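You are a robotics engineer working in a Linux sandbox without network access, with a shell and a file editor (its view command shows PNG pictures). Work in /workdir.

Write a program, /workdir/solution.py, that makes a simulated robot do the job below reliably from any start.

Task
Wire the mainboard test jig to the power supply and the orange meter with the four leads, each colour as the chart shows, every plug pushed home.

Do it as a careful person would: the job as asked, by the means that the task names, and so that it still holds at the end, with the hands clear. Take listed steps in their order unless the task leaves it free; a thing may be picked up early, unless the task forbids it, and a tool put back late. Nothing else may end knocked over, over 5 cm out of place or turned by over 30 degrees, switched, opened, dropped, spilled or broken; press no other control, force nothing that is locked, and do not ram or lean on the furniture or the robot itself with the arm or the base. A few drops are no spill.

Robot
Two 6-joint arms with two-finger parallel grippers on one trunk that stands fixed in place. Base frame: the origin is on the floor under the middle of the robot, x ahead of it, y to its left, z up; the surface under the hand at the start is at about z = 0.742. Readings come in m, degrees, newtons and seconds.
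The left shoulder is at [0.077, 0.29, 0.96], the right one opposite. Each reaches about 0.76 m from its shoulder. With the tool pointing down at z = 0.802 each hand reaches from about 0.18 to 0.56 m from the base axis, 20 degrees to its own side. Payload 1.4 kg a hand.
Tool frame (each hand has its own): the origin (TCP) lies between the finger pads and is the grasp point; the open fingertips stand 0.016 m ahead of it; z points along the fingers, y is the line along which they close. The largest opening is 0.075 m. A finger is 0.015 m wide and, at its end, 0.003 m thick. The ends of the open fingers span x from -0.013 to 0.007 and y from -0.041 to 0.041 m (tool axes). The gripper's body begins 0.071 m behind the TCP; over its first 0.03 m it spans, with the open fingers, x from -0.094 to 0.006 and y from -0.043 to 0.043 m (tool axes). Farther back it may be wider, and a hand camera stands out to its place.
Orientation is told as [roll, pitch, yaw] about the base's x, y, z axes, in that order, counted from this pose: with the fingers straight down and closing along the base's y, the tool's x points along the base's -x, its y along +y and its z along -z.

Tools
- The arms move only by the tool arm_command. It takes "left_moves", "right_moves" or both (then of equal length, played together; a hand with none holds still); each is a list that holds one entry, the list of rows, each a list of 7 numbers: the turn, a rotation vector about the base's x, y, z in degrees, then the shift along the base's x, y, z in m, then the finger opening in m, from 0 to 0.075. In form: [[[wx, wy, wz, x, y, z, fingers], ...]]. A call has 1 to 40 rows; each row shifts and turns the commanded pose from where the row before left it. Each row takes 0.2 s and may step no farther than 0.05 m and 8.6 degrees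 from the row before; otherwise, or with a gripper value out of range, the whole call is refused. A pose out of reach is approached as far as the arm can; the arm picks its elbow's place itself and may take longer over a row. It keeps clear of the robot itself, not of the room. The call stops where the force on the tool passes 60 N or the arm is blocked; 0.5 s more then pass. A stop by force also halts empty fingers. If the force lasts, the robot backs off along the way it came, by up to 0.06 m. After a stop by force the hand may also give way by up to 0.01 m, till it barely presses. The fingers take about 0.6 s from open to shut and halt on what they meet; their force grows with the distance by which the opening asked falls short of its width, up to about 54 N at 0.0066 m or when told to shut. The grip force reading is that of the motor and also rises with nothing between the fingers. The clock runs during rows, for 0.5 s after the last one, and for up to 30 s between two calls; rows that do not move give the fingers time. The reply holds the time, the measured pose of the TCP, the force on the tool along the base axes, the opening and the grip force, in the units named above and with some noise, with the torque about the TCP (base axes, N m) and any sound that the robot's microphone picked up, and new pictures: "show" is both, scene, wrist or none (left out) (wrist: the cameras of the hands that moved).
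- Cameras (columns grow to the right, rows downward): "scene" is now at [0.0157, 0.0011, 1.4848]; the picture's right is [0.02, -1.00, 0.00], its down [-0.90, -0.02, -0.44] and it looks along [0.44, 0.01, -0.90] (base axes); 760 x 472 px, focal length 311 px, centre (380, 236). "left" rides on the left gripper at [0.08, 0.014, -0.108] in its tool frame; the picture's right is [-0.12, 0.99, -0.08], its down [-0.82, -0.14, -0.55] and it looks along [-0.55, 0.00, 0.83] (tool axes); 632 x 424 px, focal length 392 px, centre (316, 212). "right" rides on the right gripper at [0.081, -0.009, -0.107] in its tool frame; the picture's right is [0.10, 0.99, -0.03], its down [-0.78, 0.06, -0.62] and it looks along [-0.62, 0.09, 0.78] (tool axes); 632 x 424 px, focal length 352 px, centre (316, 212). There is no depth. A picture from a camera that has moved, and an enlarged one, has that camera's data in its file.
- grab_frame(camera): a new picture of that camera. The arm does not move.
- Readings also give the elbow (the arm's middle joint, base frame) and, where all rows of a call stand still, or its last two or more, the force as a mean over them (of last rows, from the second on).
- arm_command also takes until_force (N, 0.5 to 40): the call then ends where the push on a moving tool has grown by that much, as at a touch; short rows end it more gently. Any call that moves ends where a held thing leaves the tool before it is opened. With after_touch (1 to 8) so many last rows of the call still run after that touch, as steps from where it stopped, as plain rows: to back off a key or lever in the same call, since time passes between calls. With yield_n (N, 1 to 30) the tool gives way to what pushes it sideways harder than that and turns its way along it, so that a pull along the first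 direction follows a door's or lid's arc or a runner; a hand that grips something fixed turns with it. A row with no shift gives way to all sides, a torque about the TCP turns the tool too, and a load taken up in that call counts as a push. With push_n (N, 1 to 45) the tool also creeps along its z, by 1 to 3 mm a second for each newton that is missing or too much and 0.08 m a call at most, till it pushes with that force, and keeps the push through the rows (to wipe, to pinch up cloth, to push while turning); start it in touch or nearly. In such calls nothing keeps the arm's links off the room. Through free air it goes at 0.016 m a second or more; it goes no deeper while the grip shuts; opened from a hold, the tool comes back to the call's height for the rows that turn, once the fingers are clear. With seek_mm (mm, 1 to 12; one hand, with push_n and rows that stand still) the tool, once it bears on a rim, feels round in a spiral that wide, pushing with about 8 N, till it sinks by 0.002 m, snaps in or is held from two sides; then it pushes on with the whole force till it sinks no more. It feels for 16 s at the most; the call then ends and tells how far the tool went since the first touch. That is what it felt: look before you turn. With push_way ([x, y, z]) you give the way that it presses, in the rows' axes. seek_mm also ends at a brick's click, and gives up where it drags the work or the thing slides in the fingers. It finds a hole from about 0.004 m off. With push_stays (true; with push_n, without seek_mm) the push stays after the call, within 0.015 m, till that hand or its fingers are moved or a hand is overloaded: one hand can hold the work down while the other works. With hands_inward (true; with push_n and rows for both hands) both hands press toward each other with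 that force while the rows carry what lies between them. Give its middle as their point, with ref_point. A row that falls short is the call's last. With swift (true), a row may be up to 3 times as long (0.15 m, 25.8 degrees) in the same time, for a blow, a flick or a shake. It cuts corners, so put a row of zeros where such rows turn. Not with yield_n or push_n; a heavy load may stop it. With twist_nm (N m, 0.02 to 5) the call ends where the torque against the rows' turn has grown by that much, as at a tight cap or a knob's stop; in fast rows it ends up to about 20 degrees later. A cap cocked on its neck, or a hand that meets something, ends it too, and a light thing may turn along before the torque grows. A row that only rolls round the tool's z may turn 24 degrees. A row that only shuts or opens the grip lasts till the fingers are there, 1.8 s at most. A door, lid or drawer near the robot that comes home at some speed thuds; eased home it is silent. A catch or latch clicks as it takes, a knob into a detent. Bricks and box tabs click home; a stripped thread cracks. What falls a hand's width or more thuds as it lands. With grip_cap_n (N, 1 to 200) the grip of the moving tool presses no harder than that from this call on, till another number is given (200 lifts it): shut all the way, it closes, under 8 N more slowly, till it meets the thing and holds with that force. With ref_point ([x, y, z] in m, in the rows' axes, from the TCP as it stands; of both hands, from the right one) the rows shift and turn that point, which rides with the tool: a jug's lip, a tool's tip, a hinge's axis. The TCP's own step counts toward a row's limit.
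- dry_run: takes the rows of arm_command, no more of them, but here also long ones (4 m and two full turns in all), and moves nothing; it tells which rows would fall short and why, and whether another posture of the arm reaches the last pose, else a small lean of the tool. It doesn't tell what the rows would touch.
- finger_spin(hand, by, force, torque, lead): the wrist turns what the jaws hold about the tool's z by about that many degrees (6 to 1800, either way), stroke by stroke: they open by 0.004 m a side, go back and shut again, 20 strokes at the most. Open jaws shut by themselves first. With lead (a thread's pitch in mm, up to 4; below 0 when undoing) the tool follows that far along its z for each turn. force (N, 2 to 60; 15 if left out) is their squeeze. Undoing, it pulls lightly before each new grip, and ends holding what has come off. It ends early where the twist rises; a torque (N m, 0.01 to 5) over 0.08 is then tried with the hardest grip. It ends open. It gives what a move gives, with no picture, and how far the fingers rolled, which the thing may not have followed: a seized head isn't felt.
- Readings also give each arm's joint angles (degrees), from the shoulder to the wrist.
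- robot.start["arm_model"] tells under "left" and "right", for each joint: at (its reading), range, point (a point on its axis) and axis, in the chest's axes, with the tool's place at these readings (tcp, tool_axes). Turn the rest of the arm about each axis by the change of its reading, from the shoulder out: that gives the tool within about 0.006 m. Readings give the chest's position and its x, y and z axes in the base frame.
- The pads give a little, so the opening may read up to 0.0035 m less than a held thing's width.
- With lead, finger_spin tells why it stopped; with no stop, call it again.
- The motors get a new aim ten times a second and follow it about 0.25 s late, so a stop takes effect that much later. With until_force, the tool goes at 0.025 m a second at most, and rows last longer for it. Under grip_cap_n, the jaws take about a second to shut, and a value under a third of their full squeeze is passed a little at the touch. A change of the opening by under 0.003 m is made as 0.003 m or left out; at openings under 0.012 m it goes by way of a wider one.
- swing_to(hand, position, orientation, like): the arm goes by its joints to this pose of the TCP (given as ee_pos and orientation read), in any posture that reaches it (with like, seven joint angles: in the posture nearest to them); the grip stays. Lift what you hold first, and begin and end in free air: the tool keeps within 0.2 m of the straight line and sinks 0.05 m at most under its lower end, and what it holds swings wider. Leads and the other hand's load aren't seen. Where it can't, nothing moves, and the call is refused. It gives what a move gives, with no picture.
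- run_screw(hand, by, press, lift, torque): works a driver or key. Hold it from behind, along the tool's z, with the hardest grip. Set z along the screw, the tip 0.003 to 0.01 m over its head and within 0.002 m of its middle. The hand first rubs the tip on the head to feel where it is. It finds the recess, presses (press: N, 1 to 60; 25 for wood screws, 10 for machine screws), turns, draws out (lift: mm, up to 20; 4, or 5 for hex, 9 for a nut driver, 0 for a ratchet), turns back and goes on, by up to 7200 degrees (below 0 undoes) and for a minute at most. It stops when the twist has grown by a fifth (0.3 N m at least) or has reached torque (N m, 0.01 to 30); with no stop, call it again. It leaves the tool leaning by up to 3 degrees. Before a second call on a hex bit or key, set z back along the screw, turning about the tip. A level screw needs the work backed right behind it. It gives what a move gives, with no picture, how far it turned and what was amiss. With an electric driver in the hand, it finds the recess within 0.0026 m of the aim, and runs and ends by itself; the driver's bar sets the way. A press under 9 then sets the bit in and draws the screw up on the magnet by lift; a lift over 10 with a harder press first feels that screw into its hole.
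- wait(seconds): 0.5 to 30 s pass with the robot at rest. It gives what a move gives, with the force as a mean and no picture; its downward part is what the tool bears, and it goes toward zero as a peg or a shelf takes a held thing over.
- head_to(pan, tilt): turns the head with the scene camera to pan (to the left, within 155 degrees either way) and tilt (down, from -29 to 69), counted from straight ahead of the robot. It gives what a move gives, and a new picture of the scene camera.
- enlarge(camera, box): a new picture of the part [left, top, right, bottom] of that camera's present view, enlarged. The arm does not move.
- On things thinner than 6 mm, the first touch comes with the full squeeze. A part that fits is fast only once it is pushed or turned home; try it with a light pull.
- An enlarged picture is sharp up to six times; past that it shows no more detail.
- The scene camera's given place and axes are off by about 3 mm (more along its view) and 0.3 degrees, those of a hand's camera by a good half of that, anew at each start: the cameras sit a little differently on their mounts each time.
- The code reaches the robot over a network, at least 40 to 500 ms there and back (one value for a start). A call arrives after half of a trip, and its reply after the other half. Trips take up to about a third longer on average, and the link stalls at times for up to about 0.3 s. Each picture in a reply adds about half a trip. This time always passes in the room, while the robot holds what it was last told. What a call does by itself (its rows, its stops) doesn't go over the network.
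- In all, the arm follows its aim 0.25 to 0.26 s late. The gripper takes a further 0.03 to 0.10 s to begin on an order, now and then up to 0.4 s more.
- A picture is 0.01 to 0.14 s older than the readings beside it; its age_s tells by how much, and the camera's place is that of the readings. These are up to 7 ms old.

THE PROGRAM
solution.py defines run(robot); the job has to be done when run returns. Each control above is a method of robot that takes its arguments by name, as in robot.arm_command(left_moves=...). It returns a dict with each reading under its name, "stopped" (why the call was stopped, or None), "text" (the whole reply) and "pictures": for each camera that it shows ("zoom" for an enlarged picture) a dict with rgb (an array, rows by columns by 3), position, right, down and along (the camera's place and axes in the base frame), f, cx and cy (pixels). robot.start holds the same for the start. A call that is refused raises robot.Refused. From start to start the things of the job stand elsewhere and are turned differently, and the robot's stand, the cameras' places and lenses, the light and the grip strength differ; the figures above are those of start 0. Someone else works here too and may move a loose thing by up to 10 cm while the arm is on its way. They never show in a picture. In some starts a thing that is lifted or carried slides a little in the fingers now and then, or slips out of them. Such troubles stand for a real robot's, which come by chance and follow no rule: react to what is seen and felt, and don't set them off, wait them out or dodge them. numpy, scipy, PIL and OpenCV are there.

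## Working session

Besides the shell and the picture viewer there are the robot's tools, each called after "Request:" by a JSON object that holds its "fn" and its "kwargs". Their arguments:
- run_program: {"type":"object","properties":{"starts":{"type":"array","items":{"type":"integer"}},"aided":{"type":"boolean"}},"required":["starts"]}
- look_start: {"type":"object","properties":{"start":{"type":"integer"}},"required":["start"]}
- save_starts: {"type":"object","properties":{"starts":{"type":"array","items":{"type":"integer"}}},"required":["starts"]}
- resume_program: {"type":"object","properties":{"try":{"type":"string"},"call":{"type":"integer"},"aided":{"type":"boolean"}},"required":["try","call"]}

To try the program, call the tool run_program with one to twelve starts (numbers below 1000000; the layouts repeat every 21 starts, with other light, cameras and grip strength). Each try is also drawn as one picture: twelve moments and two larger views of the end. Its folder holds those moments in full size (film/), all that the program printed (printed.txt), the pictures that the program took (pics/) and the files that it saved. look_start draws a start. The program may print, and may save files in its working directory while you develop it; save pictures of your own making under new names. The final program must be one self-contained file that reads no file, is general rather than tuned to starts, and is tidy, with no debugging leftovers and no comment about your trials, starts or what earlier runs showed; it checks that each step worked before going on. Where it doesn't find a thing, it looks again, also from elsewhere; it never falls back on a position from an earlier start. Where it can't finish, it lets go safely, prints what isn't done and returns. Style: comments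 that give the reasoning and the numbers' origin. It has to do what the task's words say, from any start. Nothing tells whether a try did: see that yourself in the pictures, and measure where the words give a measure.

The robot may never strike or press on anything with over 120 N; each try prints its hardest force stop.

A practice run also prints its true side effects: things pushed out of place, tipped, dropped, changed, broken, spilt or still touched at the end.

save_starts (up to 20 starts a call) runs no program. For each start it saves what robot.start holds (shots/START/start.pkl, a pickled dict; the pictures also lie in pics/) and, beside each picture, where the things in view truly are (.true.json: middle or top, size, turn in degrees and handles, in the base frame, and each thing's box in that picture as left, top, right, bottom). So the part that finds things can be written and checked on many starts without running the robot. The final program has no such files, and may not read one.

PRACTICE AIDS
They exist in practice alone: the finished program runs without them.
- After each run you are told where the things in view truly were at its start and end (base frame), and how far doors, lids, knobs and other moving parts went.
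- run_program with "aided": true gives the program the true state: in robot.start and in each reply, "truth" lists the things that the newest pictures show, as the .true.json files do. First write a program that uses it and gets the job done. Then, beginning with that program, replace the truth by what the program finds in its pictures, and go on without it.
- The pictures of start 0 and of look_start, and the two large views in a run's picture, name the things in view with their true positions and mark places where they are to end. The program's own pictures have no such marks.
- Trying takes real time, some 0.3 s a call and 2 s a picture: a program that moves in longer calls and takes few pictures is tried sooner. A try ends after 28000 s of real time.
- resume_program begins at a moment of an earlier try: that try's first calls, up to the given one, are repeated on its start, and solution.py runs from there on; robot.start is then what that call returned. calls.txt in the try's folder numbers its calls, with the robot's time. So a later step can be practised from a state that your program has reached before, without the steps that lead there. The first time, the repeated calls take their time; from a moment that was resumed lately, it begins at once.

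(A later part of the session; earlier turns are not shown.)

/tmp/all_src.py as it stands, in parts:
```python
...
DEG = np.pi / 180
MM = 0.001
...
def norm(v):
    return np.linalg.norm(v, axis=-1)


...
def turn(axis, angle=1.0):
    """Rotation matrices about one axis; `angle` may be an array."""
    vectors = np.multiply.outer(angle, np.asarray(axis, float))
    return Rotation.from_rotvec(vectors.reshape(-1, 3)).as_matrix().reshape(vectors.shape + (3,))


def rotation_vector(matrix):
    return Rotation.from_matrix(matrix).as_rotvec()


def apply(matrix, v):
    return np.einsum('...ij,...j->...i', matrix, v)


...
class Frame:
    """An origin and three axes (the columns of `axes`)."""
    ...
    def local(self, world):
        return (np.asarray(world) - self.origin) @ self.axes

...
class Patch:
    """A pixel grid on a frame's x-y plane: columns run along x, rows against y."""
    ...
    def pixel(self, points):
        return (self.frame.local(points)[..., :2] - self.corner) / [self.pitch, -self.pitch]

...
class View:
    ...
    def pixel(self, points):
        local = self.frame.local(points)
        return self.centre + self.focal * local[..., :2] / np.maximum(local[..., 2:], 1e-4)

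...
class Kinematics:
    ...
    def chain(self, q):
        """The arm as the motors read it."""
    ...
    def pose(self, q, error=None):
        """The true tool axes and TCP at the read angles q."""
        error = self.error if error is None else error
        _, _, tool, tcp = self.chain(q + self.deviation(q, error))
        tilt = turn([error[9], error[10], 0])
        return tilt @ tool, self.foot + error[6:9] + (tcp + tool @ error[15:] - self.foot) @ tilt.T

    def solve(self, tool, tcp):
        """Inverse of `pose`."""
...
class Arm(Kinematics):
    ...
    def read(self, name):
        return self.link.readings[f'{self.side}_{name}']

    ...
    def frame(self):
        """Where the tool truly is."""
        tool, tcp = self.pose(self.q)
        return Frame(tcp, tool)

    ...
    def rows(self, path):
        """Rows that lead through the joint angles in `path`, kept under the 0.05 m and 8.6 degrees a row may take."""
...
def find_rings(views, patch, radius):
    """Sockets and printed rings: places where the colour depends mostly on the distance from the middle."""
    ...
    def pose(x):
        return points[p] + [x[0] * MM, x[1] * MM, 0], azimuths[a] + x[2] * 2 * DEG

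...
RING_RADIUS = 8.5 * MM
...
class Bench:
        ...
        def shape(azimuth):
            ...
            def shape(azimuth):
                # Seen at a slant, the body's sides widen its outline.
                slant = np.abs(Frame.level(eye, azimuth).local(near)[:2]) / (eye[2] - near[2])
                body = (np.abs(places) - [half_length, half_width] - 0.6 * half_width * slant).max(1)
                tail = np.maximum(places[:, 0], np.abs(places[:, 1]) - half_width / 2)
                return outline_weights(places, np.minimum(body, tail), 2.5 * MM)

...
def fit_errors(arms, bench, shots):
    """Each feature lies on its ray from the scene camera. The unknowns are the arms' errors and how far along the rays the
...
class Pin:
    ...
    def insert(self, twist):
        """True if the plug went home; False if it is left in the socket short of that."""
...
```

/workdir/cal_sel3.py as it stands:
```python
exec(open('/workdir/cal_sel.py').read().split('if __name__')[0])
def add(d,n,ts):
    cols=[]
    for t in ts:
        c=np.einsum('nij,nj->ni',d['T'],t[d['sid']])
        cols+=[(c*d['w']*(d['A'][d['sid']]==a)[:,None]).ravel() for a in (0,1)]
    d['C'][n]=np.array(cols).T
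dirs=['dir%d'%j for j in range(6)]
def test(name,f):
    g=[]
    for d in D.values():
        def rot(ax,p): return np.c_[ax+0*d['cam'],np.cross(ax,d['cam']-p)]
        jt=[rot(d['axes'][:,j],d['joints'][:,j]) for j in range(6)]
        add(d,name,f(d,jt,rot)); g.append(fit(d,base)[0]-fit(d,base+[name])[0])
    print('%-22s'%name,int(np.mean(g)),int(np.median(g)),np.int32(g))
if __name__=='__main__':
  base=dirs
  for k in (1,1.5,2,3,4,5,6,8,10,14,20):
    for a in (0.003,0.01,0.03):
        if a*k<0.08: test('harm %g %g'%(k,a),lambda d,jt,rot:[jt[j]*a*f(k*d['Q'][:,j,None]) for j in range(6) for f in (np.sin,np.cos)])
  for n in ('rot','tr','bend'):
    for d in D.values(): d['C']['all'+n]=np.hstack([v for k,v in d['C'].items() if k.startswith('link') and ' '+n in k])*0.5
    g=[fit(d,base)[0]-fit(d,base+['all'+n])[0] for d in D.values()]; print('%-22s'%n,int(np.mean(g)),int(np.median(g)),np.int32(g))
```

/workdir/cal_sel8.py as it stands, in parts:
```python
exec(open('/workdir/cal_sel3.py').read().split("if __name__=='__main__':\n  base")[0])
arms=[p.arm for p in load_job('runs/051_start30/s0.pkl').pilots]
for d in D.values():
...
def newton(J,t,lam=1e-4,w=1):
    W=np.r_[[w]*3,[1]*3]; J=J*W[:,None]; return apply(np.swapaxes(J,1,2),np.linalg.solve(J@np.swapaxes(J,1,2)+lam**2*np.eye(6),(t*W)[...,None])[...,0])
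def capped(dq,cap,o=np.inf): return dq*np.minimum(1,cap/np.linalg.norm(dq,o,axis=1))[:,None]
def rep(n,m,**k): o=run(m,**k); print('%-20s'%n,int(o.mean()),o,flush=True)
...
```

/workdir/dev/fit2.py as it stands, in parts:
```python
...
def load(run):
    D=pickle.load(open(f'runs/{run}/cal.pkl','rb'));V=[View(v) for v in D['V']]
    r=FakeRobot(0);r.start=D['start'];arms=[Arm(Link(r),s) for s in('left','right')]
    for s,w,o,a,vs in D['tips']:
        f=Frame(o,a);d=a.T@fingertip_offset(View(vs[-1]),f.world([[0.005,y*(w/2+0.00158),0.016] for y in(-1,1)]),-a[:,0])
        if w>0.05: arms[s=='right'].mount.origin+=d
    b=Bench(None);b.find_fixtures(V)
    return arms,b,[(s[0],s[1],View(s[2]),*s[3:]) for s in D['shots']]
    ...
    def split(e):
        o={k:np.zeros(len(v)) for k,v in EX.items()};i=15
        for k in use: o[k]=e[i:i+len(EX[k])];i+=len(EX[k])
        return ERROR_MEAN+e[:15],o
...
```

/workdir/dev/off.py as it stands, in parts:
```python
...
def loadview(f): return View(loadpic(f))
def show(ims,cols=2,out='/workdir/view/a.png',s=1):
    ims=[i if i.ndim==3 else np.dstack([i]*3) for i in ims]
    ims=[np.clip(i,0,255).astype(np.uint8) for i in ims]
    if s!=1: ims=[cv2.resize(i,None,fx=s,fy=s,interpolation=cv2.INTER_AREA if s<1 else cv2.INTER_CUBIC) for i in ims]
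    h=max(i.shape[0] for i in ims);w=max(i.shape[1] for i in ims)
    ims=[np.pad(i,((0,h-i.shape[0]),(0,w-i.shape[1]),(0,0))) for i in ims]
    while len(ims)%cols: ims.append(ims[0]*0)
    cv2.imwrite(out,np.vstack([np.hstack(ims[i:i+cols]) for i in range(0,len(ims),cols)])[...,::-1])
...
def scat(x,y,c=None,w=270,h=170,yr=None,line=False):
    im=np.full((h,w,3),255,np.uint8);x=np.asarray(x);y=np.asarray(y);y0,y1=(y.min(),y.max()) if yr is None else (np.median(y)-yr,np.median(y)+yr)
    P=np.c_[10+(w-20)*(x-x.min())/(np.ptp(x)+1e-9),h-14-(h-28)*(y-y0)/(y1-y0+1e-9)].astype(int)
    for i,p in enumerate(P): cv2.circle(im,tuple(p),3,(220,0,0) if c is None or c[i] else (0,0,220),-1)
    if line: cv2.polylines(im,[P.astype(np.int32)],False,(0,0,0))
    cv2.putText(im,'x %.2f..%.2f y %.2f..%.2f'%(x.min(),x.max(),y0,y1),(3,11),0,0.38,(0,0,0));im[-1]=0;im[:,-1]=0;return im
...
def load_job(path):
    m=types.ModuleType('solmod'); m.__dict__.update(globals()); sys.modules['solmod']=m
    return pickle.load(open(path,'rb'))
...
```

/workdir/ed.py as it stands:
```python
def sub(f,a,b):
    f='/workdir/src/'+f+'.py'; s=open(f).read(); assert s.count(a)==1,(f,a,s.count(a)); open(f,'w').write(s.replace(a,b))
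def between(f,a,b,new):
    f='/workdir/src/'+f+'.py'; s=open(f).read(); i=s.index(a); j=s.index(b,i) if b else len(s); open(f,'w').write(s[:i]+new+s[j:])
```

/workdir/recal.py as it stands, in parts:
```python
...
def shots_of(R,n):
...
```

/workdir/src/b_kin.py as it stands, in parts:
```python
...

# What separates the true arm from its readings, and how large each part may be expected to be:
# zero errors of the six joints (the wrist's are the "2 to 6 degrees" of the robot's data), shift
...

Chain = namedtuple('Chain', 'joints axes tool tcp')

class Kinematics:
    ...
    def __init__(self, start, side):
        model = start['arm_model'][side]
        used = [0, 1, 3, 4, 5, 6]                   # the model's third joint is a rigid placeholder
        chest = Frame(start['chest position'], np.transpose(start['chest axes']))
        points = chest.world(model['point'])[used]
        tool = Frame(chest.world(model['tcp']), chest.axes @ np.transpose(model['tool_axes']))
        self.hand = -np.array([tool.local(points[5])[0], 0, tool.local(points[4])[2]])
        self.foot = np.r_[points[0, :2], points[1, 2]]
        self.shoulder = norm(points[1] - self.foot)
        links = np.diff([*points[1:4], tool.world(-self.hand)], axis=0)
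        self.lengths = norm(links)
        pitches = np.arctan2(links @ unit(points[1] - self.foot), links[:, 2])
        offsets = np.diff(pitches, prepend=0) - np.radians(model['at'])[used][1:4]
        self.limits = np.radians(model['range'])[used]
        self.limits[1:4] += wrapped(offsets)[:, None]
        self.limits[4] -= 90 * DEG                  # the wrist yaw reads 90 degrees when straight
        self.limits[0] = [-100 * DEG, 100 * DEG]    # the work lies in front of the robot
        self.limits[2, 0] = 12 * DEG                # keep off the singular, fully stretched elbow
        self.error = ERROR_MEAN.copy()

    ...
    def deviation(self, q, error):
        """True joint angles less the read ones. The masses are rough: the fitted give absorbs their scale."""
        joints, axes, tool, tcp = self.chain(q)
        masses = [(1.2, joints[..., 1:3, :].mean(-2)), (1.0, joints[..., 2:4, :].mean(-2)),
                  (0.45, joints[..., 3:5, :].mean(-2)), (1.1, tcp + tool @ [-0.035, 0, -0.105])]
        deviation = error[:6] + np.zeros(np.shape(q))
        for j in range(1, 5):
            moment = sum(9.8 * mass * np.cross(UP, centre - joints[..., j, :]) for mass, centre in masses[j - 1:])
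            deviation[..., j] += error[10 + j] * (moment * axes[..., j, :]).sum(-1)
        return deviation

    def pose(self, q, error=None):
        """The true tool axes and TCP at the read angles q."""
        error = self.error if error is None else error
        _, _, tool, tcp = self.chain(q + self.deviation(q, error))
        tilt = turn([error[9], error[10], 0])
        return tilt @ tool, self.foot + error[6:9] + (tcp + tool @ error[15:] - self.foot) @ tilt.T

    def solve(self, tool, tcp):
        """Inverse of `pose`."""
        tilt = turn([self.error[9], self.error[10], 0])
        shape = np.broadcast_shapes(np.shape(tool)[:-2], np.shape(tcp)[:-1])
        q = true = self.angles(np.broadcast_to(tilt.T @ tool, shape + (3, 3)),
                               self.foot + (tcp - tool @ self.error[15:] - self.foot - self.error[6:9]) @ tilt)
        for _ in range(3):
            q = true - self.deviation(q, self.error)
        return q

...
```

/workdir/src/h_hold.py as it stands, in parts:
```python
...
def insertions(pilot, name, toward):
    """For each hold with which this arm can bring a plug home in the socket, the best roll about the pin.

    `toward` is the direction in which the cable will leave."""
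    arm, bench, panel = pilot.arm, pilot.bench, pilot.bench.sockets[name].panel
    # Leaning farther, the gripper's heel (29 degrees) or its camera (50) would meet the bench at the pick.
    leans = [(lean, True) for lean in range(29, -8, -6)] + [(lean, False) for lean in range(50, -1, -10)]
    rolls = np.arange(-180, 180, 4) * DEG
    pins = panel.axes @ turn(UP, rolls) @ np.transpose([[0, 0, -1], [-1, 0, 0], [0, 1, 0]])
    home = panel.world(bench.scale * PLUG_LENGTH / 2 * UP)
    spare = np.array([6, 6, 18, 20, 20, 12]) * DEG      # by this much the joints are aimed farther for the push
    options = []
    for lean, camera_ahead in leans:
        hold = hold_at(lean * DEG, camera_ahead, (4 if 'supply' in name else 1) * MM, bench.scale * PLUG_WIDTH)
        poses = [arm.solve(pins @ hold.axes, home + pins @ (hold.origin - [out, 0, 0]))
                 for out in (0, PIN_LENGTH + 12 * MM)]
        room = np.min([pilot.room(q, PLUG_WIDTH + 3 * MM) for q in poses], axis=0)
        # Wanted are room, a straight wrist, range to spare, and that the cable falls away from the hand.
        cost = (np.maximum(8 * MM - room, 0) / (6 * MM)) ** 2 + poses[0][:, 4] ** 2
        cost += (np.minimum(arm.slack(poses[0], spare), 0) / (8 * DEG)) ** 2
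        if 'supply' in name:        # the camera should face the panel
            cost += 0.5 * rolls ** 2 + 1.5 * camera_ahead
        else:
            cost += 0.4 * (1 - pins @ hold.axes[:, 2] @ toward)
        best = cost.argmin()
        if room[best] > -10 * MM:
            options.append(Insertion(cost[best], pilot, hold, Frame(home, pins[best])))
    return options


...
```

```bash
cd /workdir && cat > cal_sel9.py <<'EOF'
exec(open('/workdir/cal_sel8.py').read().split("if __name__=='__main__':\n  for lam")[0])
for cap in (0.1,0.12,0.14,0.16): rep('cap %g'%cap,lambda J,t,q:capped(newton(J,t),cap))
for cap in (0.14,0.17,0.2): rep('cap2 %g'%cap,lambda J,t,q:capped(newton(J,t),cap,2))
for lam in (0.01,0.02,0.03):
  for w in (1,0.3): rep('cap .14 lam %g w %g'%(lam,w),lambda J,t,q:capped(newton(J,t,lam,w),0.14))
for rs in (0.001,0.006,0.03): rep('cap .14 rs %g'%rs,lambda J,t,q:capped(newton(J,t,0.01),0.14),rs=rs)
def it(J,t,q,n,lam,cap):
    c0=arms[0].chain(q); Rt=Rotation.from_rotvec(t[:,:3]).as_matrix()@c0.tool; p=c0.tcp+t[:,3:]; dq=0*q
    for _ in range(n):
        c=arms[0].chain(q+dq); J=np.concatenate([c.axes,np.cross(c.axes,c.tcp[:,None]-c.joints)],2).transpose(0,2,1)
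        dq=capped(dq+newton(J,np.c_[rotation_vector(Rt@np.swapaxes(c.tool,1,2)),p-c.tcp],lam),cap)
    return dq
for lam in (0.01,0.03): rep('iter3 %g'%lam,lambda J,t,q:it(J,t,q,3,lam,0.14))
rep('v',lambda J,t,q:capped(newton(J,t,0.01),0.14),rs=0.02,verbose=True)
EOF
time OMP_NUM_THREADS=1 python3 cal_sel9.py
```

```text
cap 0.1              323 [179 395 211 447 289 245 238 259 337 298 341 435 385 347 372 382 383 326 267 331]
cap 0.12             310 [172 384 203 393 270 243 237 233 330 264 330 430 378 322 373 401 374 303 247 328]
cap 0.14             305 [171 381 195 383 262 242 231 219 329 242 324 431 387 311 374 406 370 290 230 327]
cap 0.16             306 [173 385 176 374 272 243 237 209 329 231 384 436 394 304 360 417 370 290 216 327]
cap2 0.14            318 [174 390 222 427 278 243 277 240 333 285 334 429 379 339 372 383 377 309 251 330]
cap2 0.17            306 [171 388 196 387 263 242 239 219 329 253 325 431 386 312 374 405 370 290 229 327]
cap2 0.2             306 [173 391 173 376 261 243 240 207 329 237 384 437 394 304 359 418 368 288 213 327]
cap .14 lam 0.01 w 1 307 [175 403 181 375 266 242 239 213 327 254 339 448 390 313 362 413 367 296 220 335]
cap .14 lam 0.01 w 0.3 307 [173 414 180 376 268 245 245 208 328 255 336 452 391 308 359 400 364 297 211 334]
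cap .14 lam 0.02 w 1 327 [192 483 162 365 295 243 292 201 326 294 391 502 404 336 366 431 369 324 218 348]
cap .14 lam 0.02 w 0.3 333 [192 528 158 371 356 264 304 192 329 299 375 615 396 339 358 370 360 321 189 344]
cap .14 lam 0.03 w 1 371 [217 785 148 373 406 248 366 202 329 372 423 625 396 376 378 444 399 345 261 345]
cap .14 lam 0.03 w 0.3 376 [218 775 149 383 381 303 408 201 332 588 389 623 367 389 380 358 381 350 207 343]
cap .14 rs 0.001     353 [195 445 213 412 382 267 258 254 344 283 397 512 423 352 372 512 466 380 246 354]
cap .14 rs 0.006     314 [177 409 186 382 293 244 244 220 328 256 344 455 394 320 364 427 380 303 225 339]
cap .14 rs 0.03      306 [175 402 180 372 282 241 238 209 327 253 337 445 389 310 361 408 362 294 218 333]
iter3 0.01           324 [163 438 207 439 295 246 277 256 334 301 360 418 385 335 372 396 365 351 216 343]
iter3 0.03           330 [171 501 188 372 303 234 316 211 332 333 373 475 388 347 361 430 369 343 217 350]
029_start3 [-0.1  0.8 -0.4  0.5  0.4  0.   0.6  0.1  0.5  0.7 -1.7 -1.4  1.6 -0.4  1.1  0.6 -0.1 -1.1] [-0.3  0.1  0.3]
            [ 1.5 -0.4  1.1  0.6  1.2  0.3  0.7  0.2  0.3  0.4 -1.3 -0.6  0.  -1.  -0.6  0.5 -0.  -1.1] [-0.3 -0.   0. ]
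030_start0 [ 1.6  0.4 -1.2 -1.5  0.1 -1.1 -2.  -0.4  0.9  2.  -0.5 -2.1  1.7  0.5 -0.9  1.1 -0.1 -0.9] [-0.5  0.2 -0.7]
            [ 0.3 -0.7 -0.2 -0.4  0.5 -0.9 -0.5  0.2  0.4  0.3 -0.2  0.4 -0.2  0.7 -0.7  0.7  0.1 -1.6] [ 0.  -0.1 -0.1]
030_start1 [ 0.2  0.7 -1.   1.6 -0.   0.2  1.5  0.1 -0.3 -0.2 -1.1 -0.8  0.  -1.   0.9  0.4  0.1 -1.6] [ 0.4 -0.5 -0.5]
            [-1.3  0.5 -1.2 -0.  -0.8  0.2  0.1 -0.1  0.1 -0.2 -0.9 -1.1  0.9 -0.4  0.3  0.5 -0.1 -1.3] [-0.1 -0.4  0.2]
030_start4 [-0.7  0.8  0.2  0.1 -1.2  1.  -0.4 -0.9 -0.6 -1.  -1.9 -0.4 -0.6  0.3 -1.4  1.1 -0.3 -0.9] [ 0.5  0.8 -0.5]
            [-0.6  1.1 -1.1  0.1 -0.2 -1.  -0.3 -0.1 -0.3 -0.2 -1.5 -1.   0.1 -0.5 -0.5  1.  -0.2 -1.7] [-0.3  0.2  0.1]
030_start6 [-0.6  0.4  1.   0.2  0.  -0.9  0.5 -0.2  0.4  0.2 -1.8 -0.7 -0.6 -1.2  0.1  0.2 -0.2 -0.7] [ 0.  -0.4  0.1]
            [ 0.9  0.9  2.8 -1.5 -0.  -0.4 -0.7 -0.7  0.9  1.1 -1.8  0.6 -1.2 -3.  -0.5  0.2 -0.2 -0.7] [-0.2 -0.4 -0.8]
030_start8 [ 0.3  0.3  0.1  0.3  0.2  0.4  0.2  0.   0.2  0.1 -1.2 -0.3  0.5  0.3  0.8  0.6 -0.3 -0.7] [-0.1 -0.2  0.2]
            [-0.  -0.3  0.2  0.8  0.5 -0.2  0.7  0.5  0.  -0.3 -0.5 -1.1  1.1 -0.8  0.1  0.3  0.2 -1.5] [ 0.4 -0.   0.2]
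032_start0 [ 0.6  0.7 -0.6 -1.5 -0.  -1.1 -1.8 -0.1  1.4  1.5 -0.1 -1.9  0.9  0.3  1.   0.8 -0.1 -0.5] [-0.5 -0.3 -0.3]
            [ 0.6 -0.4 -0.1 -0.3  0.5 -0.8 -0.5  0.3  0.6  0.  -0.7 -0.5  0.8 -0.6  1.4  0.4 -0.1 -0.9] [ 0.1 -0.1 -0. ]
032_start5 [ 1.5 -0.5 -0.5  0.5  0.7  0.4  0.7  0.1 -0.7  0.5 -1.5 -1.2  1.4  0.1 -0.   0.6  0.1 -0.8] [ 0.4  0.6 -0.3]
            [ 0.6  1.4 -0.3  1.1  0.3 -0.   1.3  0.1  0.1  0.6 -0.9 -0.8 -0.1 -0.3 -0.   0.4 -0.1 -0.4] [-0.  -1.   0.3]
032_start7 [ 0.3  0.3 -0.8 -0.3  0.1 -0.5 -0.6  0.1  0.5  0.4 -0.8 -1.6  0.9 -1.1  1.7  0.7 -0.1 -1.3] [ 0.1  0.1 -0.2]
            [-0.4 -0.9  1.4  0.5 -0.3  1.4  0.5 -0.3  0.7 -0.4 -0.9 -0.  -0.3 -1.1 -0.5  0.7 -0.1 -1.1] [ 0.3 -0.  -0. ]
048_start21 [ 0.7  1.4 -0.8 -1.3  0.  -1.2 -1.8 -0.1  0.6  1.3 -1.1 -1.7 -0.3 -0.2 -1.1  0.6 -0.3 -1.2] [-0.3  0.  -0.4]
            [ 0.5  0.3 -0.7 -0.4  0.5 -1.  -0.5  0.1  0.1  0.7 -0.7 -0.8  1.1  0.3  0.4  0.6  0.2 -1.1] [-0.1 -0.1 -0.1]
048_start28 [-0.4 -0.8  0.3 -0.2  0.1 -0.4 -0.6  0.5  0.4 -0.3 -0.3 -0.3  0.   0.2  2.8  1.   0.1 -0.6] [ 0.1 -0.1  0.7]
            [-0.4  0.3  0.2  0.4 -0.5  1.4  0.  -0.4  0.6  0.3 -0.5 -0.2  0.2  0.3 -1.2  0.7 -0.1 -1.6] [-0.4 -0.2  0.2]
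048_start29 [ 0.2 -0.7  0.8  0.3  0.3  0.2  0.4  0.4  0.3 -0.4 -0.6 -0.2  0.6 -1.9 -1.1  0.6 -0.1 -2.1] [ 0.5 -0.7  0.2]
            [-0.3  0.6  0.3  0.6  0.4 -0.2  0.5  0.7  0.5 -0.4 -0.7 -1.2 -0.2  1.2  2.2  1.2  0.  -0.3] [ 0.5 -0.3  0.3]
051_start22 [ 0.6  1.1 -1.2  1.3 -0.2  0.4  0.7 -0.5 -0.2 -0.2 -1.3  0.3 -0.6  1.9  0.3  0.5  0.2 -1.1] [ 0.1  0.5 -0.4]
            [-1.7  0.6 -0.4 -0.1 -0.8 -0.  -0.6 -0.4  0.3  0.  -0.6 -0.8 -1.   0.1  0.   1.   0.2 -0.2] [0.1 0.  0.2]
051_start24 [-0.1  0.  -0.7  0.7  0.3 -0.   0.9  0.6 -0.6  0.5 -1.4 -0.6  1.3 -1.4 -0.1  0.7 -0.4 -2.1] [ 0.  -0.   0.2]
            [ 1.4  0.6 -0.5  0.6  1.1  0.3  0.7  0.5 -0.2  0.9 -0.3 -1.7  1.1  1.2  1.   0.9 -0.4 -0.2] [-0.6 -0.9  0.1]
051_start25 [-1.5  1.  -0.4  0.3 -1.1  0.9  0.5 -0.5  0.4 -0.4 -1.4 -1.6  1.5 -0.1  3.2  0.7 -0.1 -1. ] [-0.2 -0.6  0.2]
            [-0.2  1.3 -1.3  0.1 -0.1 -1.1 -0.1  0.2  0.2 -0.3 -2.3 -0.9  0.4  0.3 -0.1  0.7 -0.2 -0.5] [-0.1  0.3 -0. ]
051_start26 [ 1.4  1.7  0.7  0.3  0.7  0.2  0.5 -0.5 -0.3  0.1 -3.  -1.9  1.2 -0.9  1.2  0.6  0.2 -0.9] [ 0.1  0.9 -0.6]
            [ 1.3 -1.8  0.3  1.2  0.2  0.1  1.3 -0.6 -0.2  0.6 -1.1  1.5  0.6  0.5 -0.1  0.3 -0.1 -1.2] [-0.4 -0.9  0.2]
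051_start27 [ 0.4 -0.2  1.4  0.1  0.  -0.8  0.1  0.2  0.3  0.4 -1.5  0.1 -1.  -1.7  0.8  0.8 -0.3 -1.5] [ 0.  -0.1  0.1]
            [ 1.2 -1.6  1.7 -1.3  0.  -0.5 -0.6 -0.1  1.  -0.   0.4  0.1  1.2 -0.5 -0.7  0.7 -0.1 -1. ] [ 0.7 -1.1 -0.4]
051_start30 [-0.   2.5  0.1  1.2  0.1  0.2  1.6  0.   0.2  0.2 -1.6 -0.9 -0.3 -1.4  0.6  0.6  0.2 -0.2] [-0.1 -0.6 -0.4]
            [ 0.5 -0.5  0.5 -0.9 -0.5  0.6 -0.3 -0.7  0.2  0.2 -0.4 -0.9 -0.7 -1.1  1.5  0.8  0.  -1. ] [ 0.2 -0.5 -0.4]
051_start31 [ 0.1  0.1  0.7  0.3  0.7  0.7  0.4  0.1  0.3  0.8 -0.2 -0.9 -0.1 -2.2  0.   0.5  0.  -1.4] [ 0.1 -0.8  0.2]
            [-0.5 -1.1  0.5 -0.8 -0.3  0.4 -0.9 -0.1  0.   0.2 -0.8  0.8  0.5  0.4  0.6  0.5 -0.2 -1.5] [-0.2  0.3 -0. ]
051_start50 [ 0.3 -0.6 -0.1  0.4  0.2  0.5 -0.1  0.  -0.4  0.9 -0.7 -0.7  0.2  0.5 -1.2  0.7 -0.2 -0.8] [-0.4 -0.3  0.3]
            [ 0.3 -1.1 -0.1  1.   0.4 -0.2  0.3  0.2 -1.6  1.1 -2.3  0.8  0.3 -1.1  0.7  0.1  0.3 -0.6] [-0.2  0.5  0. ]
v                    307 [175 402 180 372 283 241 241 210 327 253 338 446 390 311 361 409 363 295 218 334]
real	0m53.628s
user	0m53.347s
sys	0m0.260s
```

```bash
cd /workdir && rm -rf old/src_051 && cp -r src old/src_051 && cat ed.py && python3 - <<'EOF'
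import sys; sys.path.insert(0,'/workdir'); from ed import *
between('b_kin','# What separates the true arm','Chain = namedtuple','''# What separates the true arm from its readings: the usual size of each part, and by how much it may differ.
ERROR_MEAN, ERROR_SPREAD = np.transpose(
    3 * [(0, 0.01)] + 3 * [(0, 0.05)] +     # the joints' zeros; the wrist's are the robot's stated "2 to 6 degrees"
    3 * [(0, 0.005)] + 2 * [(0, 0.012)] +   # shift and tilt of the arm's foot against the scene camera
    [(0.001, 0.0005), (0.0005, 0.001), (0.007, 0.003), (0.014, 0.005)] +    # give of joints 2 to 5, in rad per N m
    3 * [(0, 0.002)] +                      # shift of the hand on the wrist
    6 * [(0, 0.012)])                       # drift: a turn and a shift of the tool that are the same in all postures

''')
sub('b_kin','''        deviation = error[:6] + np.zeros(np.shape(q))
''','''        motions = np.concatenate([axes, np.cross(axes, tcp[..., None, :] - joints)], -1)
        drift = apply(np.linalg.inv(motions @ np.swapaxes(motions, -1, -2) + 1e-6 * np.eye(6)), motions @ error[18:])
        # Near full stretch the drift would take ever larger angles; the cameras show that it fades at 0.14 rad.
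        deviation = error[:6] + drift / np.maximum(np.abs(drift).max(-1, keepdims=True) / 0.14, 1)
''')
sub('b_kin','(tcp + tool @ error[15:] - self.foot)','(tcp + tool @ error[15:18] - self.foot)')
sub('b_kin','tool @ self.error[15:] - self.foot','tool @ self.error[15:18] - self.foot')
sub('b_kin','for _ in range(3):\n            q = true','for _ in range(5):\n            q = true')
sub('b_kin','self.limits[2, 0] = 12 * DEG ','self.limits[2, 0] = 18 * DEG ')
sub('h_hold','[6, 6, 18, 20, 20, 12]','[6, 6, 14, 20, 20, 12]')
EOF
cat > cal_new.py <<'EOF'
exec(open('/workdir/recal.py').read().split('if __name__')[0])
for R in sys.argv[1:]:
    arms,b,shots=shots_of(R,0); shots=shots[:28]; t=time.time(); print(R[5:],end=' ')
    fit_errors(arms,b,shots); 
    a=arms[0]; q=np.radians([[-30,60,e,60,10,10] for e in (21,25,30,40,60)]); print('  inv',np.degrees(a.solve(*a.pose(q))-q)[:,2].round(2),round(time.time()-t))
    pickle.dump([a.error for a in arms],open('/tmp/err_%s.pkl'%R[5:],'wb'))
EOF
OMP_NUM_THREADS=1 python3 cal_new.py runs/051_start{22,24,25,26,27,30,31,50} runs/048_start21 | cut -c1-200
```

```text
def sub(f,a,b):
    f='/workdir/src/'+f+'.py'; s=open(f).read(); assert s.count(a)==1,(f,a,s.count(a)); open(f,'w').write(s.replace(a,b))
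def between(f,a,b,new):
    f='/workdir/src/'+f+'.py'; s=open(f).read(); i=s.index(a); j=s.index(b,i) if b else len(s); open(f,'w').write(s[:i]+new+s[j:])
051_start22 cal 1.0095855112990952 -8.780519518495426e-05 [ 0.0004 -0.0002 -0.0021  0.0008  0.0045] [ 0.2  0.9 -1.   1.5 -0.1  0.2  1.7  2.   0.9 -0.5 -0.  -0.3 -1.2  0.6 -0.5  0.9  0.4 -1.4  0.1 -0.7
 -0.1  0.5 -0.1 -0.1  0.2 -0.   0.1 -0.1 -0.1  0.   0.1]
  inv [ 0. -0.  0.  0.  0.] 4
051_start24 cal 0.9308905617643103 0.007795551815835969 [ 0.0019  0.0003 -0.0033  0.0025  0.0036] [-0.  -0.3 -0.2  0.7  0.4 -0.1  1.1  0.3 -0.3  0.1 -0.9 -0.2  0.7 -1.2  0.1  1.1 -0.3 -2.5  0.5 -0.6  
 -1.2  0.3  0.9  0.2  0.3  0.6  0.6  0.1 -0.2  0.1  0.1]
  inv [0. 0. 0. 0. 0.] 2
051_start25 cal 1.1131913504982476 -0.011968305826107585 [-0.0024 -0.0003 -0.0011 -0.0024 -0.0015] [-1.1  0.5  0.7  0.3 -1.1  1.   1.3  0.4  0.3 -0.8 -1.4 -0.6  0.9 -0.2  2.6  0.9 -0.2 -1.5 -0.5 -0.8 
  0.4 -0.1 -0.1  0.2  0.1 -1.  -0.8 -0.1 -0.1 -0.1 -0. ]
  inv [ 0.  0.  0.  0. -0.] 2
051_start26 cal 1.0440633545165525 -0.004890802575241932 [ 0.0007 -0.0002 -0.0029 -0.0026 -0.0019] [ 0.8  0.5  1.5  0.6  0.8  0.2  0.6 -1.4  0.4 -0.6 -1.  -0.5 -0.5 -1.7  1.5  1.   0.2 -1.8  0.9 -0.9 
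 -2.1  0.4  1.4 -0.3  0.2 -0.4  0.2 -0.1 -0.1 -0.1 -0. ]
  inv [0.   0.01 0.   0.   0.  ] 2
051_start27 cal 0.8589948448106308 0.006564806262340243 [ 0.0006 -0.0004 -0.0016  0.0008 -0.0037] [ 0.  -0.9  1.6  0.1  0.1 -0.8  0.8  0.1  0.4  0.1 -1.2  0.2 -0.2 -1.3  0.9  0.7 -0.3 -1.5  0.  -0.6  
 -1.8 -0.7 -0.5 -0.2  0.9  0.5  0.2 -0.1 -0.1  0.  -0.1]
  inv [0. 0. 0. 0. 0.] 3
051_start30 cal 1.2634596922399157 -0.002373111706591458 [-0.0001 -0.     -0.0053 -0.0019 -0.0073] [ 0.4  0.9  0.   1.4 -0.   0.2 -0.3 -0.9  0.2  0.6 -0.8 -0.1 -0.9 -2.3 -1.7  0.3  0.5  0.1  0.1 -0.4 
 -0.  -0.9 -0.7  0.4 -0.7 -0.2 -0.  -0.  -0.3 -0.1 -0.1]
  inv [-0. -0. -0. -0.  0.] 2
051_start31 cal 0.8235444108727986 0.007083198396578592 [0.0015 0.0007 0.0014 0.0012 0.0055] [ 0.6  0.   1.   0.2  0.7  0.6  0.6  0.1 -0.3  1.1 -0.6 -1.2 -0.4 -1.7 -0.2  0.5  0.1 -1.   0.3 -1.1  0.1  
  0.2 -0.1 -0.8  0.3 -0.1  0.6  0.5  0.2  0.1  0.1  0.1]
  inv [0. 0. 0. 0. 0.] 1
051_start50 cal 1.1950609043946276 -0.005241545911028597 [ 0.0001 -0.0006 -0.0008  0.0028  0.0042] [ 0.4 -0.6  0.3  0.2  0.2  0.4  0.3 -0.2 -0.1  1.1 -0.4 -1.3  0.1  0.9 -1.7  0.9 -0.1 -0.5 -0.6 -0.1 
  0.1  0.   0.9  0.1 -0.4 -0.4  0.  -0.2 -0.   0.1  0.1]
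  inv [0.01 0.   0.   0.   0.  ] 3
048_start21 cal 1.038187283990755 0.0016020434909486431 [-0.0002 -0.0003 -0.0014 -0.0018 -0.0057] [ 0.3  1.6  0.9 -1.5  0.  -1.1  1.   2.1  2.8  0.8  0.2 -1.8 -2.   1.4 -0.8  1.  -0.4 -0.2 -1.1 -1.9 -
 -0.3 -0.2 -0.7  1.  -0.4  0.1 -0.1 -0.1 -0.1 -0.1 -0.1]
  inv [ 0.  0.  0.  0. -0.] 3
```

```bash
cd /workdir && cat > cal_val.py <<'EOF'
exec(open('/workdir/recal.py').read().split('if __name__')[0])
def sightdata(R,arms):
    c='/tmp/sight_%s.pkl'%R[5:]
    if os.path.exists(c): return pickle.load(open(c,'rb'))
    log=pickle.load(open(R+'/log.pkl','rb')); b=load_job(R+'/s0.pkl').bench
    fs=sorted(glob.glob(R+'/pics/*.png'),key=lambda f:int(os.path.basename(f).split('_')[0]))[3:]
    ix=[i for i,l in enumerate(log) if i and l[2].get('pictures')]; assert len(ix)==len(fs),(len(ix),len(fs))
    out=[]; n=0
    for f,i in zip(fs,ix):
        if log[i][0]=='enlarge' and log[i][1]['camera']!='scene':
            n+=1
            if n<=4: continue
            index=int(log[i][1]['camera']=='right'); arm=arms[index]; k=i
            while 'left_ee_pos' not in log[k][2]: k-=1
            arm.link.readings=log[k][2]; v=loadview(f); v.frame=arm.frame()@arm.mount
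            name=min(b.sockets,key=lambda n:norm(v.pixel(b.sockets[n].panel.origin)-np.array(v.rgb.shape[1::-1])/2))
            if 'supply' in name: continue
            r=[r for r in find_rings([v],Patch(b.sockets[name].panel,(-0.015,0.015),(-0.015,0.015),0.4*MM),b.scale*RING_RADIUS) if r.score>0.6]
            if r: out.append((index,arm.q,name,v.ray(v.pixel(r[0].point))@v.frame.axes))
    pickle.dump(out,open(c,'wb')); return out
def fit2(arms,bench,shots,spread1,play=0,minel=0,w=10,tol=3):
    shots=[s for s in shots if s[1][2]>minel*DEG and len(s[3])]
    n=len(shots); spread = np.r_[spread1, spread1, 0.012, 0.003, 0.003, 0.02, 0.02, 0.05,[play]*n]; Q=np.array([shot[1] for shot in shots])
    def unpack(x):
        x = x * spread
        return ERROR_MEAN + x[:48].reshape(2, -1), x[48:54], x[54:]
    def misses(x):
        errors, (stretch, *own, sideways, upward),pl = unpack(x)
        poses = [arm.pose(Q+np.outer(pl,np.eye(6)[0]), error) for arm, error in zip(arms, errors)]
        result = []
        for i, (index, _, view, pixels, places, surface) in enumerate(shots):
            slopes = (surface == 3) * (bench.chart.frame.local(places)[:, :2] @ [sideways, upward] - 0.2 * upward)
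            places = places + (places - bench.eye) * (stretch + np.r_[0, own][surface] + slopes)[:, None]
            view.frame = Frame(poses[index][1][i], poses[index][0][i]) @ arms[index].mount
            result.append(view.pixel(places) - pixels)
        return np.vstack(result)
    share = np.concatenate([np.full(len(shot[3]), w / (len(shot[3]) + 20)) for shot in shots])
    x = np.zeros(len(spread))
    for tolerance in (50, 8, tol):
        weights = np.sqrt(share / (1 + (norm(misses(x)) / tolerance) ** 2))[:, None]
        x = least_squares(lambda x: np.r_[(weights * misses(x)).ravel(), x], x, method='lm', ftol=1e-4).x
    errors,(stretch,*_),_=unpack(x)
    for arm, error in zip(arms, errors): arm.error = error
    return stretch,np.median(norm(misses(x)))
old=ERROR_SPREAD.copy(); old[6:9]=0.012; old[18:]=0
V={'old':dict(spread1=old),'new':dict(spread1=ERROR_SPREAD),'play':dict(spread1=ERROR_SPREAD,play=0.002),'play el':dict(spread1=ERROR_SPREAD,play=0.002,minel=24),'w3':dict(spread1=ERROR_SPREAD,w=3),'play w3':dict(spread1=ERROR_SPREAD,play=0.002,w=3)}
if __name__=='__main__':
  tot={k:[] for k in V}
  for R in sys.argv[1:]:
    arms,b,shots=shots_of(R,0); shots=shots[:28]
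    for k,a in V.items():
        st,med=fit2(arms,b,shots,**a); E=[]
        for index,q,name,ray in sightdata(R,arms):
            tool,tcp=arms[index].pose(q); F=Frame(tcp,tool)@arms[index].mount; p=b.sockets[name].panel.origin; p=p+(p-b.eye)*st
            E.append(norm(np.cross(F.local(p),ray))*1e3)
        tot[k]+=E; print(R[5:],'%-8s'%k,'h %.4f px %.2f'%(b.height+st*(b.height-b.eye[2]),med),np.round(E,1),flush=True)
    print('   elbows',[int(s[1][2]/DEG) for s in sightdata(R,arms)])
  for k in V: print(k,np.percentile(tot[k],[50,75,90,100]).round(2),np.sqrt(np.mean(np.square(tot[k]))).round(2))
EOF
(OMP_NUM_THREADS=1 python3 cal_val.py runs/051_start{22,24,25,26} runs/048_start{21,28} > /tmp/v1.txt 2>&1 &) ; OMP_NUM_THREADS=1 python3 cal_val.py runs/051_start{27,30,31,50} runs/048_start29 runs/032_start5 > /tmp/v2.txt 2>&1; sleep 20; cat /tmp/v1.txt /tmp/v2.txt | cut -c1-150
```

```text
051_start22 old      h 0.7436 px 1.10 [3.2 1.1 0.6 0.7 1.5 2.9]
051_start22 new      h 0.7421 px 1.01 [2.3 0.9 0.4 0.7 1.5 2.8]
051_start22 play     h 0.7444 px 0.48 [1.  0.9 0.4 1.  0.9 2.1]
051_start22 play el  h 0.7446 px 0.46 [0.6 0.7 0.5 1.  1.  2.2]
051_start22 w3       h 0.7435 px 1.04 [2.2 1.  0.6 0.7 1.6 3. ]
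051_start22 play w3  h 0.7450 px 0.57 [1.5 0.8 0.4 1.  1.2 2.4]
   elbows [102, 115, 84, 61, 103, 102]
051_start24 old      h 0.7296 px 1.21 [0.4 3.2 1.5 1.1 0.9 1.5]
051_start24 new      h 0.7362 px 0.93 [0.3 3.  2.1 1.9 1.7 2.7]
051_start24 play     h 0.7386 px 0.58 [0.7 2.7 1.7 1.6 1.2 2.1]
051_start24 play el  h 0.7395 px 0.52 [0.9 3.2 1.5 1.4 1.3 2.2]
051_start24 w3       h 0.7366 px 0.95 [0.3 2.9 2.2 1.9 1.6 2.5]
051_start24 play w3  h 0.7380 px 0.64 [0.5 2.3 1.8 1.5 1.2 2.1]
   elbows [89, 81, 98, 112, 122, 118]
051_start25 old      h 0.7501 px 1.29 [0.9 0.5 1.  1.  1. ]
051_start25 new      h 0.7510 px 1.11 [1.2 0.6 1.1 0.8 0.7]
051_start25 play     h 0.7557 px 0.43 [1.2 0.7 0.7 0.3 0.5]
051_start25 play el  h 0.7561 px 0.45 [1.5 0.6 0.6 0.3 0.5]
051_start25 w3       h 0.7521 px 1.17 [1.6 0.7 0.9 0.7 0.8]
051_start25 play w3  h 0.7547 px 0.49 [1.4 0.4 0.6 0.4 0.6]
   elbows [52, 116, 113, 127, 128]
051_start26 old      h 0.7466 px 1.22 [1.6 1.6 1.2 1.6 1.3 2. ]
051_start26 new      h 0.7457 px 1.04 [1.2 1.9 1.  1.8 0.6 2.8]
051_start26 play     h 0.7466 px 0.55 [1.5 1.6 0.9 0.8 0.3 2.2]
051_start26 play el  h 0.7477 px 0.55 [1.3 1.7 0.9 0.8 0.  1.9]
051_start26 w3       h 0.7459 px 1.10 [1.2 1.8 0.8 1.7 0.6 2.6]
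051_start26 play w3  h 0.7468 px 0.61 [1.3 1.5 0.8 1.  0.3 2.1]
   elbows [113, 44, 94, 108, 110, 54]
048_start21 old      h 0.7419 px 1.32 [2.1 0.7 0.5 1.3 1.1 1. ]
048_start21 new      h 0.7408 px 1.04 [4.  0.6 0.5 0.3 1.1 0.9]
048_start21 play     h 0.7440 px 0.53 [0.6 0.3 0.3 1.3 0.7 0.3]
048_start21 play el  h 0.7440 px 0.53 [0.7 0.5 0.6 1.3 0.9 0.7]
048_start21 w3       h 0.7417 px 1.14 [3.  0.6 0.4 0.4 1.1 0.9]
048_start21 play w3  h 0.7435 px 0.64 [1.6 0.2 0.2 1.5 0.8 0.3]
   elbows [70, 113, 108, 105, 122, 120]
048_start28 old      h 0.7477 px 1.07 [2.  2.6 0.2 1.9 0.8 0.2]
048_start28 new      h 0.7492 px 0.91 [1.8 2.4 0.3 1.9 0.5 0.2]
048_start28 play     h 0.7488 px 0.49 [1.8 2.7 0.1 1.6 0.8 0.2]
048_start28 play el  h 0.7500 px 0.39 [2.  3.  0.1 2.1 0.7 0.1]
048_start28 w3       h 0.7491 px 0.96 [1.8 2.4 0.3 1.8 0.5 0.1]
048_start28 play w3  h 0.7487 px 0.52 [1.8 2.6 0.1 1.7 0.7 0.2]
   elbows [62, 57, 108, 79, 114, 117]
old [1.14 1.58 2.38 3.17] 1.53
new [1.13 1.89 2.74 3.99] 1.67
play [0.88 1.56 2.11 2.74] 1.28
play el [0.87 1.49 2.14 3.23] 1.36
w3 [1.08 1.85 2.57 3.03] 1.59
play w3 [1.03 1.56 2.11 2.6 ] 1.31
051_start27 old      h 0.7340 px 1.04 [ 1.9  0.1  0.6  1.7 11.3  6.6]
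051_start27 new      h 0.7371 px 0.86 [ 1.9  0.7  0.5  1.6 10.2  6.3]
051_start27 play     h 0.7371 px 0.50 [ 1.7  0.6  0.2  1.4 10.4  6.4]
051_start27 play el  h 0.7368 px 0.49 [ 1.7  0.7  0.1  1.5 11.3  6.8]
051_start27 w3       h 0.7362 px 0.88 [ 2.1  0.6  0.4  1.8 10.5  6.5]
051_start27 play w3  h 0.7368 px 0.55 [ 1.9  0.6  0.2  1.7 10.5  6.5]
   elbows [100, 63, 108, 85, 86, 86]
051_start30 old      h 0.7387 px 2.08 [1.3 0.1 5.8 0.9 0.4 0.1]
051_start30 new      h 0.7438 px 1.26 [0.6 2.7 3.9 1.  0.3 0.1]
051_start30 play     h 0.7386 px 0.60 [1.7 1.8 2.3 0.4 1.  0.8]
051_start30 play el  h 0.7391 px 0.48 [1.6 1.5 2.1 0.5 0.9 0.7]
051_start30 w3       h 0.7391 px 1.10 [1.3 2.2 3.  1.2 0.3 0.2]
051_start30 play w3  h 0.7410 px 0.81 [0.6 1.9 2.6 0.7 0.5 0.1]
   elbows [75, 92, 45, 106, 130, 127]
051_start31 old      h 0.7366 px 0.85 [1.7 1.1 0.7 2.  1.  1.2]
051_start31 new      h 0.7367 px 0.82 [2.4 1.4 0.9 2.7 1.  0.8]
051_start31 play     h 0.7381 px 0.45 [1.9 1.  0.6 2.2 1.  1.3]
051_start31 play el  h 0.7386 px 0.43 [2.1 1.1 0.7 2.4 0.8 1.2]
051_start31 w3       h 0.7371 px 0.85 [2.1 1.2 0.8 2.4 1.  0.9]
051_start31 play w3  h 0.7381 px 0.55 [1.9 0.9 0.6 2.2 1.  1.2]
   elbows [77, 76, 55, 51, 115, 112]
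051_start50 old      h 0.7459 px 1.22 [1.4 2.3 0.7 0.8 1.  1.4]
051_start50 new      h 0.7459 px 1.20 [0.9 2.1 1.1 1.2 1.6 1. ]
051_start50 play     h 0.7481 px 0.48 [0.5 1.9 0.9 1.6 1.7 0.5]
051_start50 play el  h 0.7481 px 0.47 [0.5 2.2 1.1 2.5 1.9 1.2]
051_start50 w3       h 0.7464 px 1.20 [0.8 2.2 0.9 1.6 1.6 0.8]
051_start50 play w3  h 0.7476 px 0.54 [0.7 1.8 1.  1.9 1.9 0.6]
   elbows [54, 66, 119, 80, 80, 53]
048_start29 old      h 0.7499 px 1.54 [ 0.5  0.9  1.  20.9  2.1  1.5]
048_start29 new      h 0.7529 px 1.27 [ 1.   0.9  0.4 21.2  2.   1.3]
048_start29 play     h 0.7535 px 0.45 [ 0.5  1.6  0.2 21.   1.1  0.2]
048_start29 play el  h 0.7535 px 0.41 [ 0.5  1.5  0.6 21.1  1.1  0.8]
048_start29 w3       h 0.7528 px 1.27 [ 1.3  1.1  0.4 21.1  1.9  1.1]
048_start29 play w3  h 0.7530 px 0.53 [ 0.9  1.   0.  21.1  1.2  0.3]
   elbows [55, 127, 74, 129, 59, 50]
032_start5 old      h 0.7412 px 1.34 [2.5 3.1 1.1 0.4 1.3 0.8 1.4 1.4 2.5 1.1 2.6]
032_start5 new      h 0.7418 px 0.91 [2.6 3.2 1.  0.5 1.3 0.9 0.6 2.3 2.5 0.9 2.4]
032_start5 play     h 0.7444 px 0.45 [1.6 2.5 1.9 0.6 1.4 0.9 1.6 1.5 1.6 0.8 1.2]
032_start5 play el  h 0.7449 px 0.43 [1.8 2.7 1.7 0.7 1.2 1.4 1.5 1.6 1.8 0.7 1.3]
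032_start5 w3       h 0.7419 px 0.97 [2.4 3.1 0.9 0.3 1.2 0.9 0.8 2.2 2.3 1.  2.2]
032_start5 play w3  h 0.7440 px 0.53 [1.6 2.5 1.7 0.5 1.3 0.9 1.6 1.5 1.6 0.8 1.3]
   elbows [95, 99, 47, 86, 89, 87, 87, 83, 102, 100, 103]
old [ 1.25  1.99  3.14 20.95] 4.2
new [ 1.2   2.38  3.18 21.2 ] 4.13
play [ 1.37  1.7   2.29 21.01] 4.01
play el [ 1.44  1.81  2.47 21.14] 4.14
w3 [ 1.23  2.19  2.95 21.12] 4.11
play w3 [ 1.18  1.86  2.48 21.08] 4.03
```

```bash
cd /workdir && python3 - <<'EOF'
import sys; sys.path.insert(0,'/workdir'); from ed import *
between('g_calib','def fit_errors',None,'''def fit_errors(arms, bench, shots):
    """Fit the arms' errors to the shots and adopt them; False if they do not explain the shots.

    Each feature lies on its ray from the scene camera. Also unknown is how far along the rays the surfaces lie
    (all together; the meter, the mainboard and the chart each; the chart's two slopes), and for each shot where
    the first joint, on which no weight bears, stands within its play."""
    angles = np.array([shot[1] for shot in shots])
    spread = np.r_[ERROR_SPREAD, ERROR_SPREAD, 0.012, 0.003, 0.003, 0.02, 0.02, 0.05, [0.002] * len(shots)]

    def unpack(x):
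        errors, depths, play = np.split(x * spread, [2 * len(ERROR_SPREAD), -len(shots)])
        return ERROR_MEAN + errors.reshape(2, -1), depths, np.outer(play, np.eye(6)[0])

    def misses(x):
        errors, (stretch, *own, sideways, upward), play = unpack(x)
        poses = [arm.pose(angles + play, error) for arm, error in zip(arms, errors)]
        result = []
        for i, (index, _, view, pixels, places, surface) in enumerate(shots):
            slopes = (surface == 3) * (bench.chart.frame.local(places)[:, :2] @ [sideways, upward] - 0.2 * upward)
            places = places + (places - bench.eye) * (stretch + np.r_[0, own][surface] + slopes)[:, None]
            view.frame = Frame(poses[index][1][i], poses[index][0][i]) @ arms[index].mount
            result.append(view.pixel(places) - pixels)
        return np.vstack(result)

    # The model holds to about a pixel, so a picture counts as 10 such measurements at most.
    share = np.concatenate([np.full(len(shot[3]), 10 / (len(shot[3]) + 20)) for shot in shots])
    x = np.zeros(len(spread))
    for tolerance in (50, 8, 3):
        weights = np.sqrt(share / (1 + (norm(misses(x)) / tolerance) ** 2))[:, None]
        x = least_squares(lambda x: np.r_[(weights * misses(x)).ravel(), x], x, method='lm', ftol=1e-4).x
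    errors, (stretch, *rest), play = unpack(x)
    print('cal', np.median(norm(misses(x))), stretch, np.array(rest), np.round(x, 1))
    if np.median(norm(misses(x))) > 2:
        return False
    for arm, error in zip(arms, errors):
        arm.error = error
    bench.height += stretch * (bench.height - bench.eye[2])
    return True


''')
EOF
cat > cal_play.py <<'EOF'
exec(open('/workdir/recal.py').read().split('if __name__')[0])
import io,contextlib,re
np.set_printoptions(linewidth=2000)
ims=[]
for R in sys.argv[1:]:
    arms,b,shots=shots_of(R,0); shots=shots[:28]; s=io.StringIO()
    with contextlib.redirect_stdout(s): fit_errors(arms,b,shots)
    play=np.array([float(v) for v in re.findall(r'-?\d+\.\d*',s.getvalue().split('[')[-1])])[-28:]*0.002/DEG
    log=pickle.load(open(R+'/log.pkl','rb')); grabs=[i for i,l in enumerate(log) if l[0]=='grab_frame'][4:32]; v=[]
    for sh,i in zip(shots,grabs):
        arm=arms[sh[0]]; rows=np.array(log[i-1][1][arm.side+'_moves'][0]); c=arm.chain(sh[1]); tool,tcp=c.tool,c.tcp
        for r in rows[::-1][:4]: tool=turn(-np.radians(r[:3]))@tool; tcp=tcp-r[3:6]
        v.append((sh[1]-arm.angles(tool,tcp))[0]/DEG)
    ims.append(scat(np.clip(v,-4,4),play,[s[0] for s in shots],yr=0.45))
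show(ims,4)
EOF
OMP_NUM_THREADS=1 python3 cal_play.py runs/051_start{22,24,25,26,27,30,31,50}
```

```text
(no output)
```

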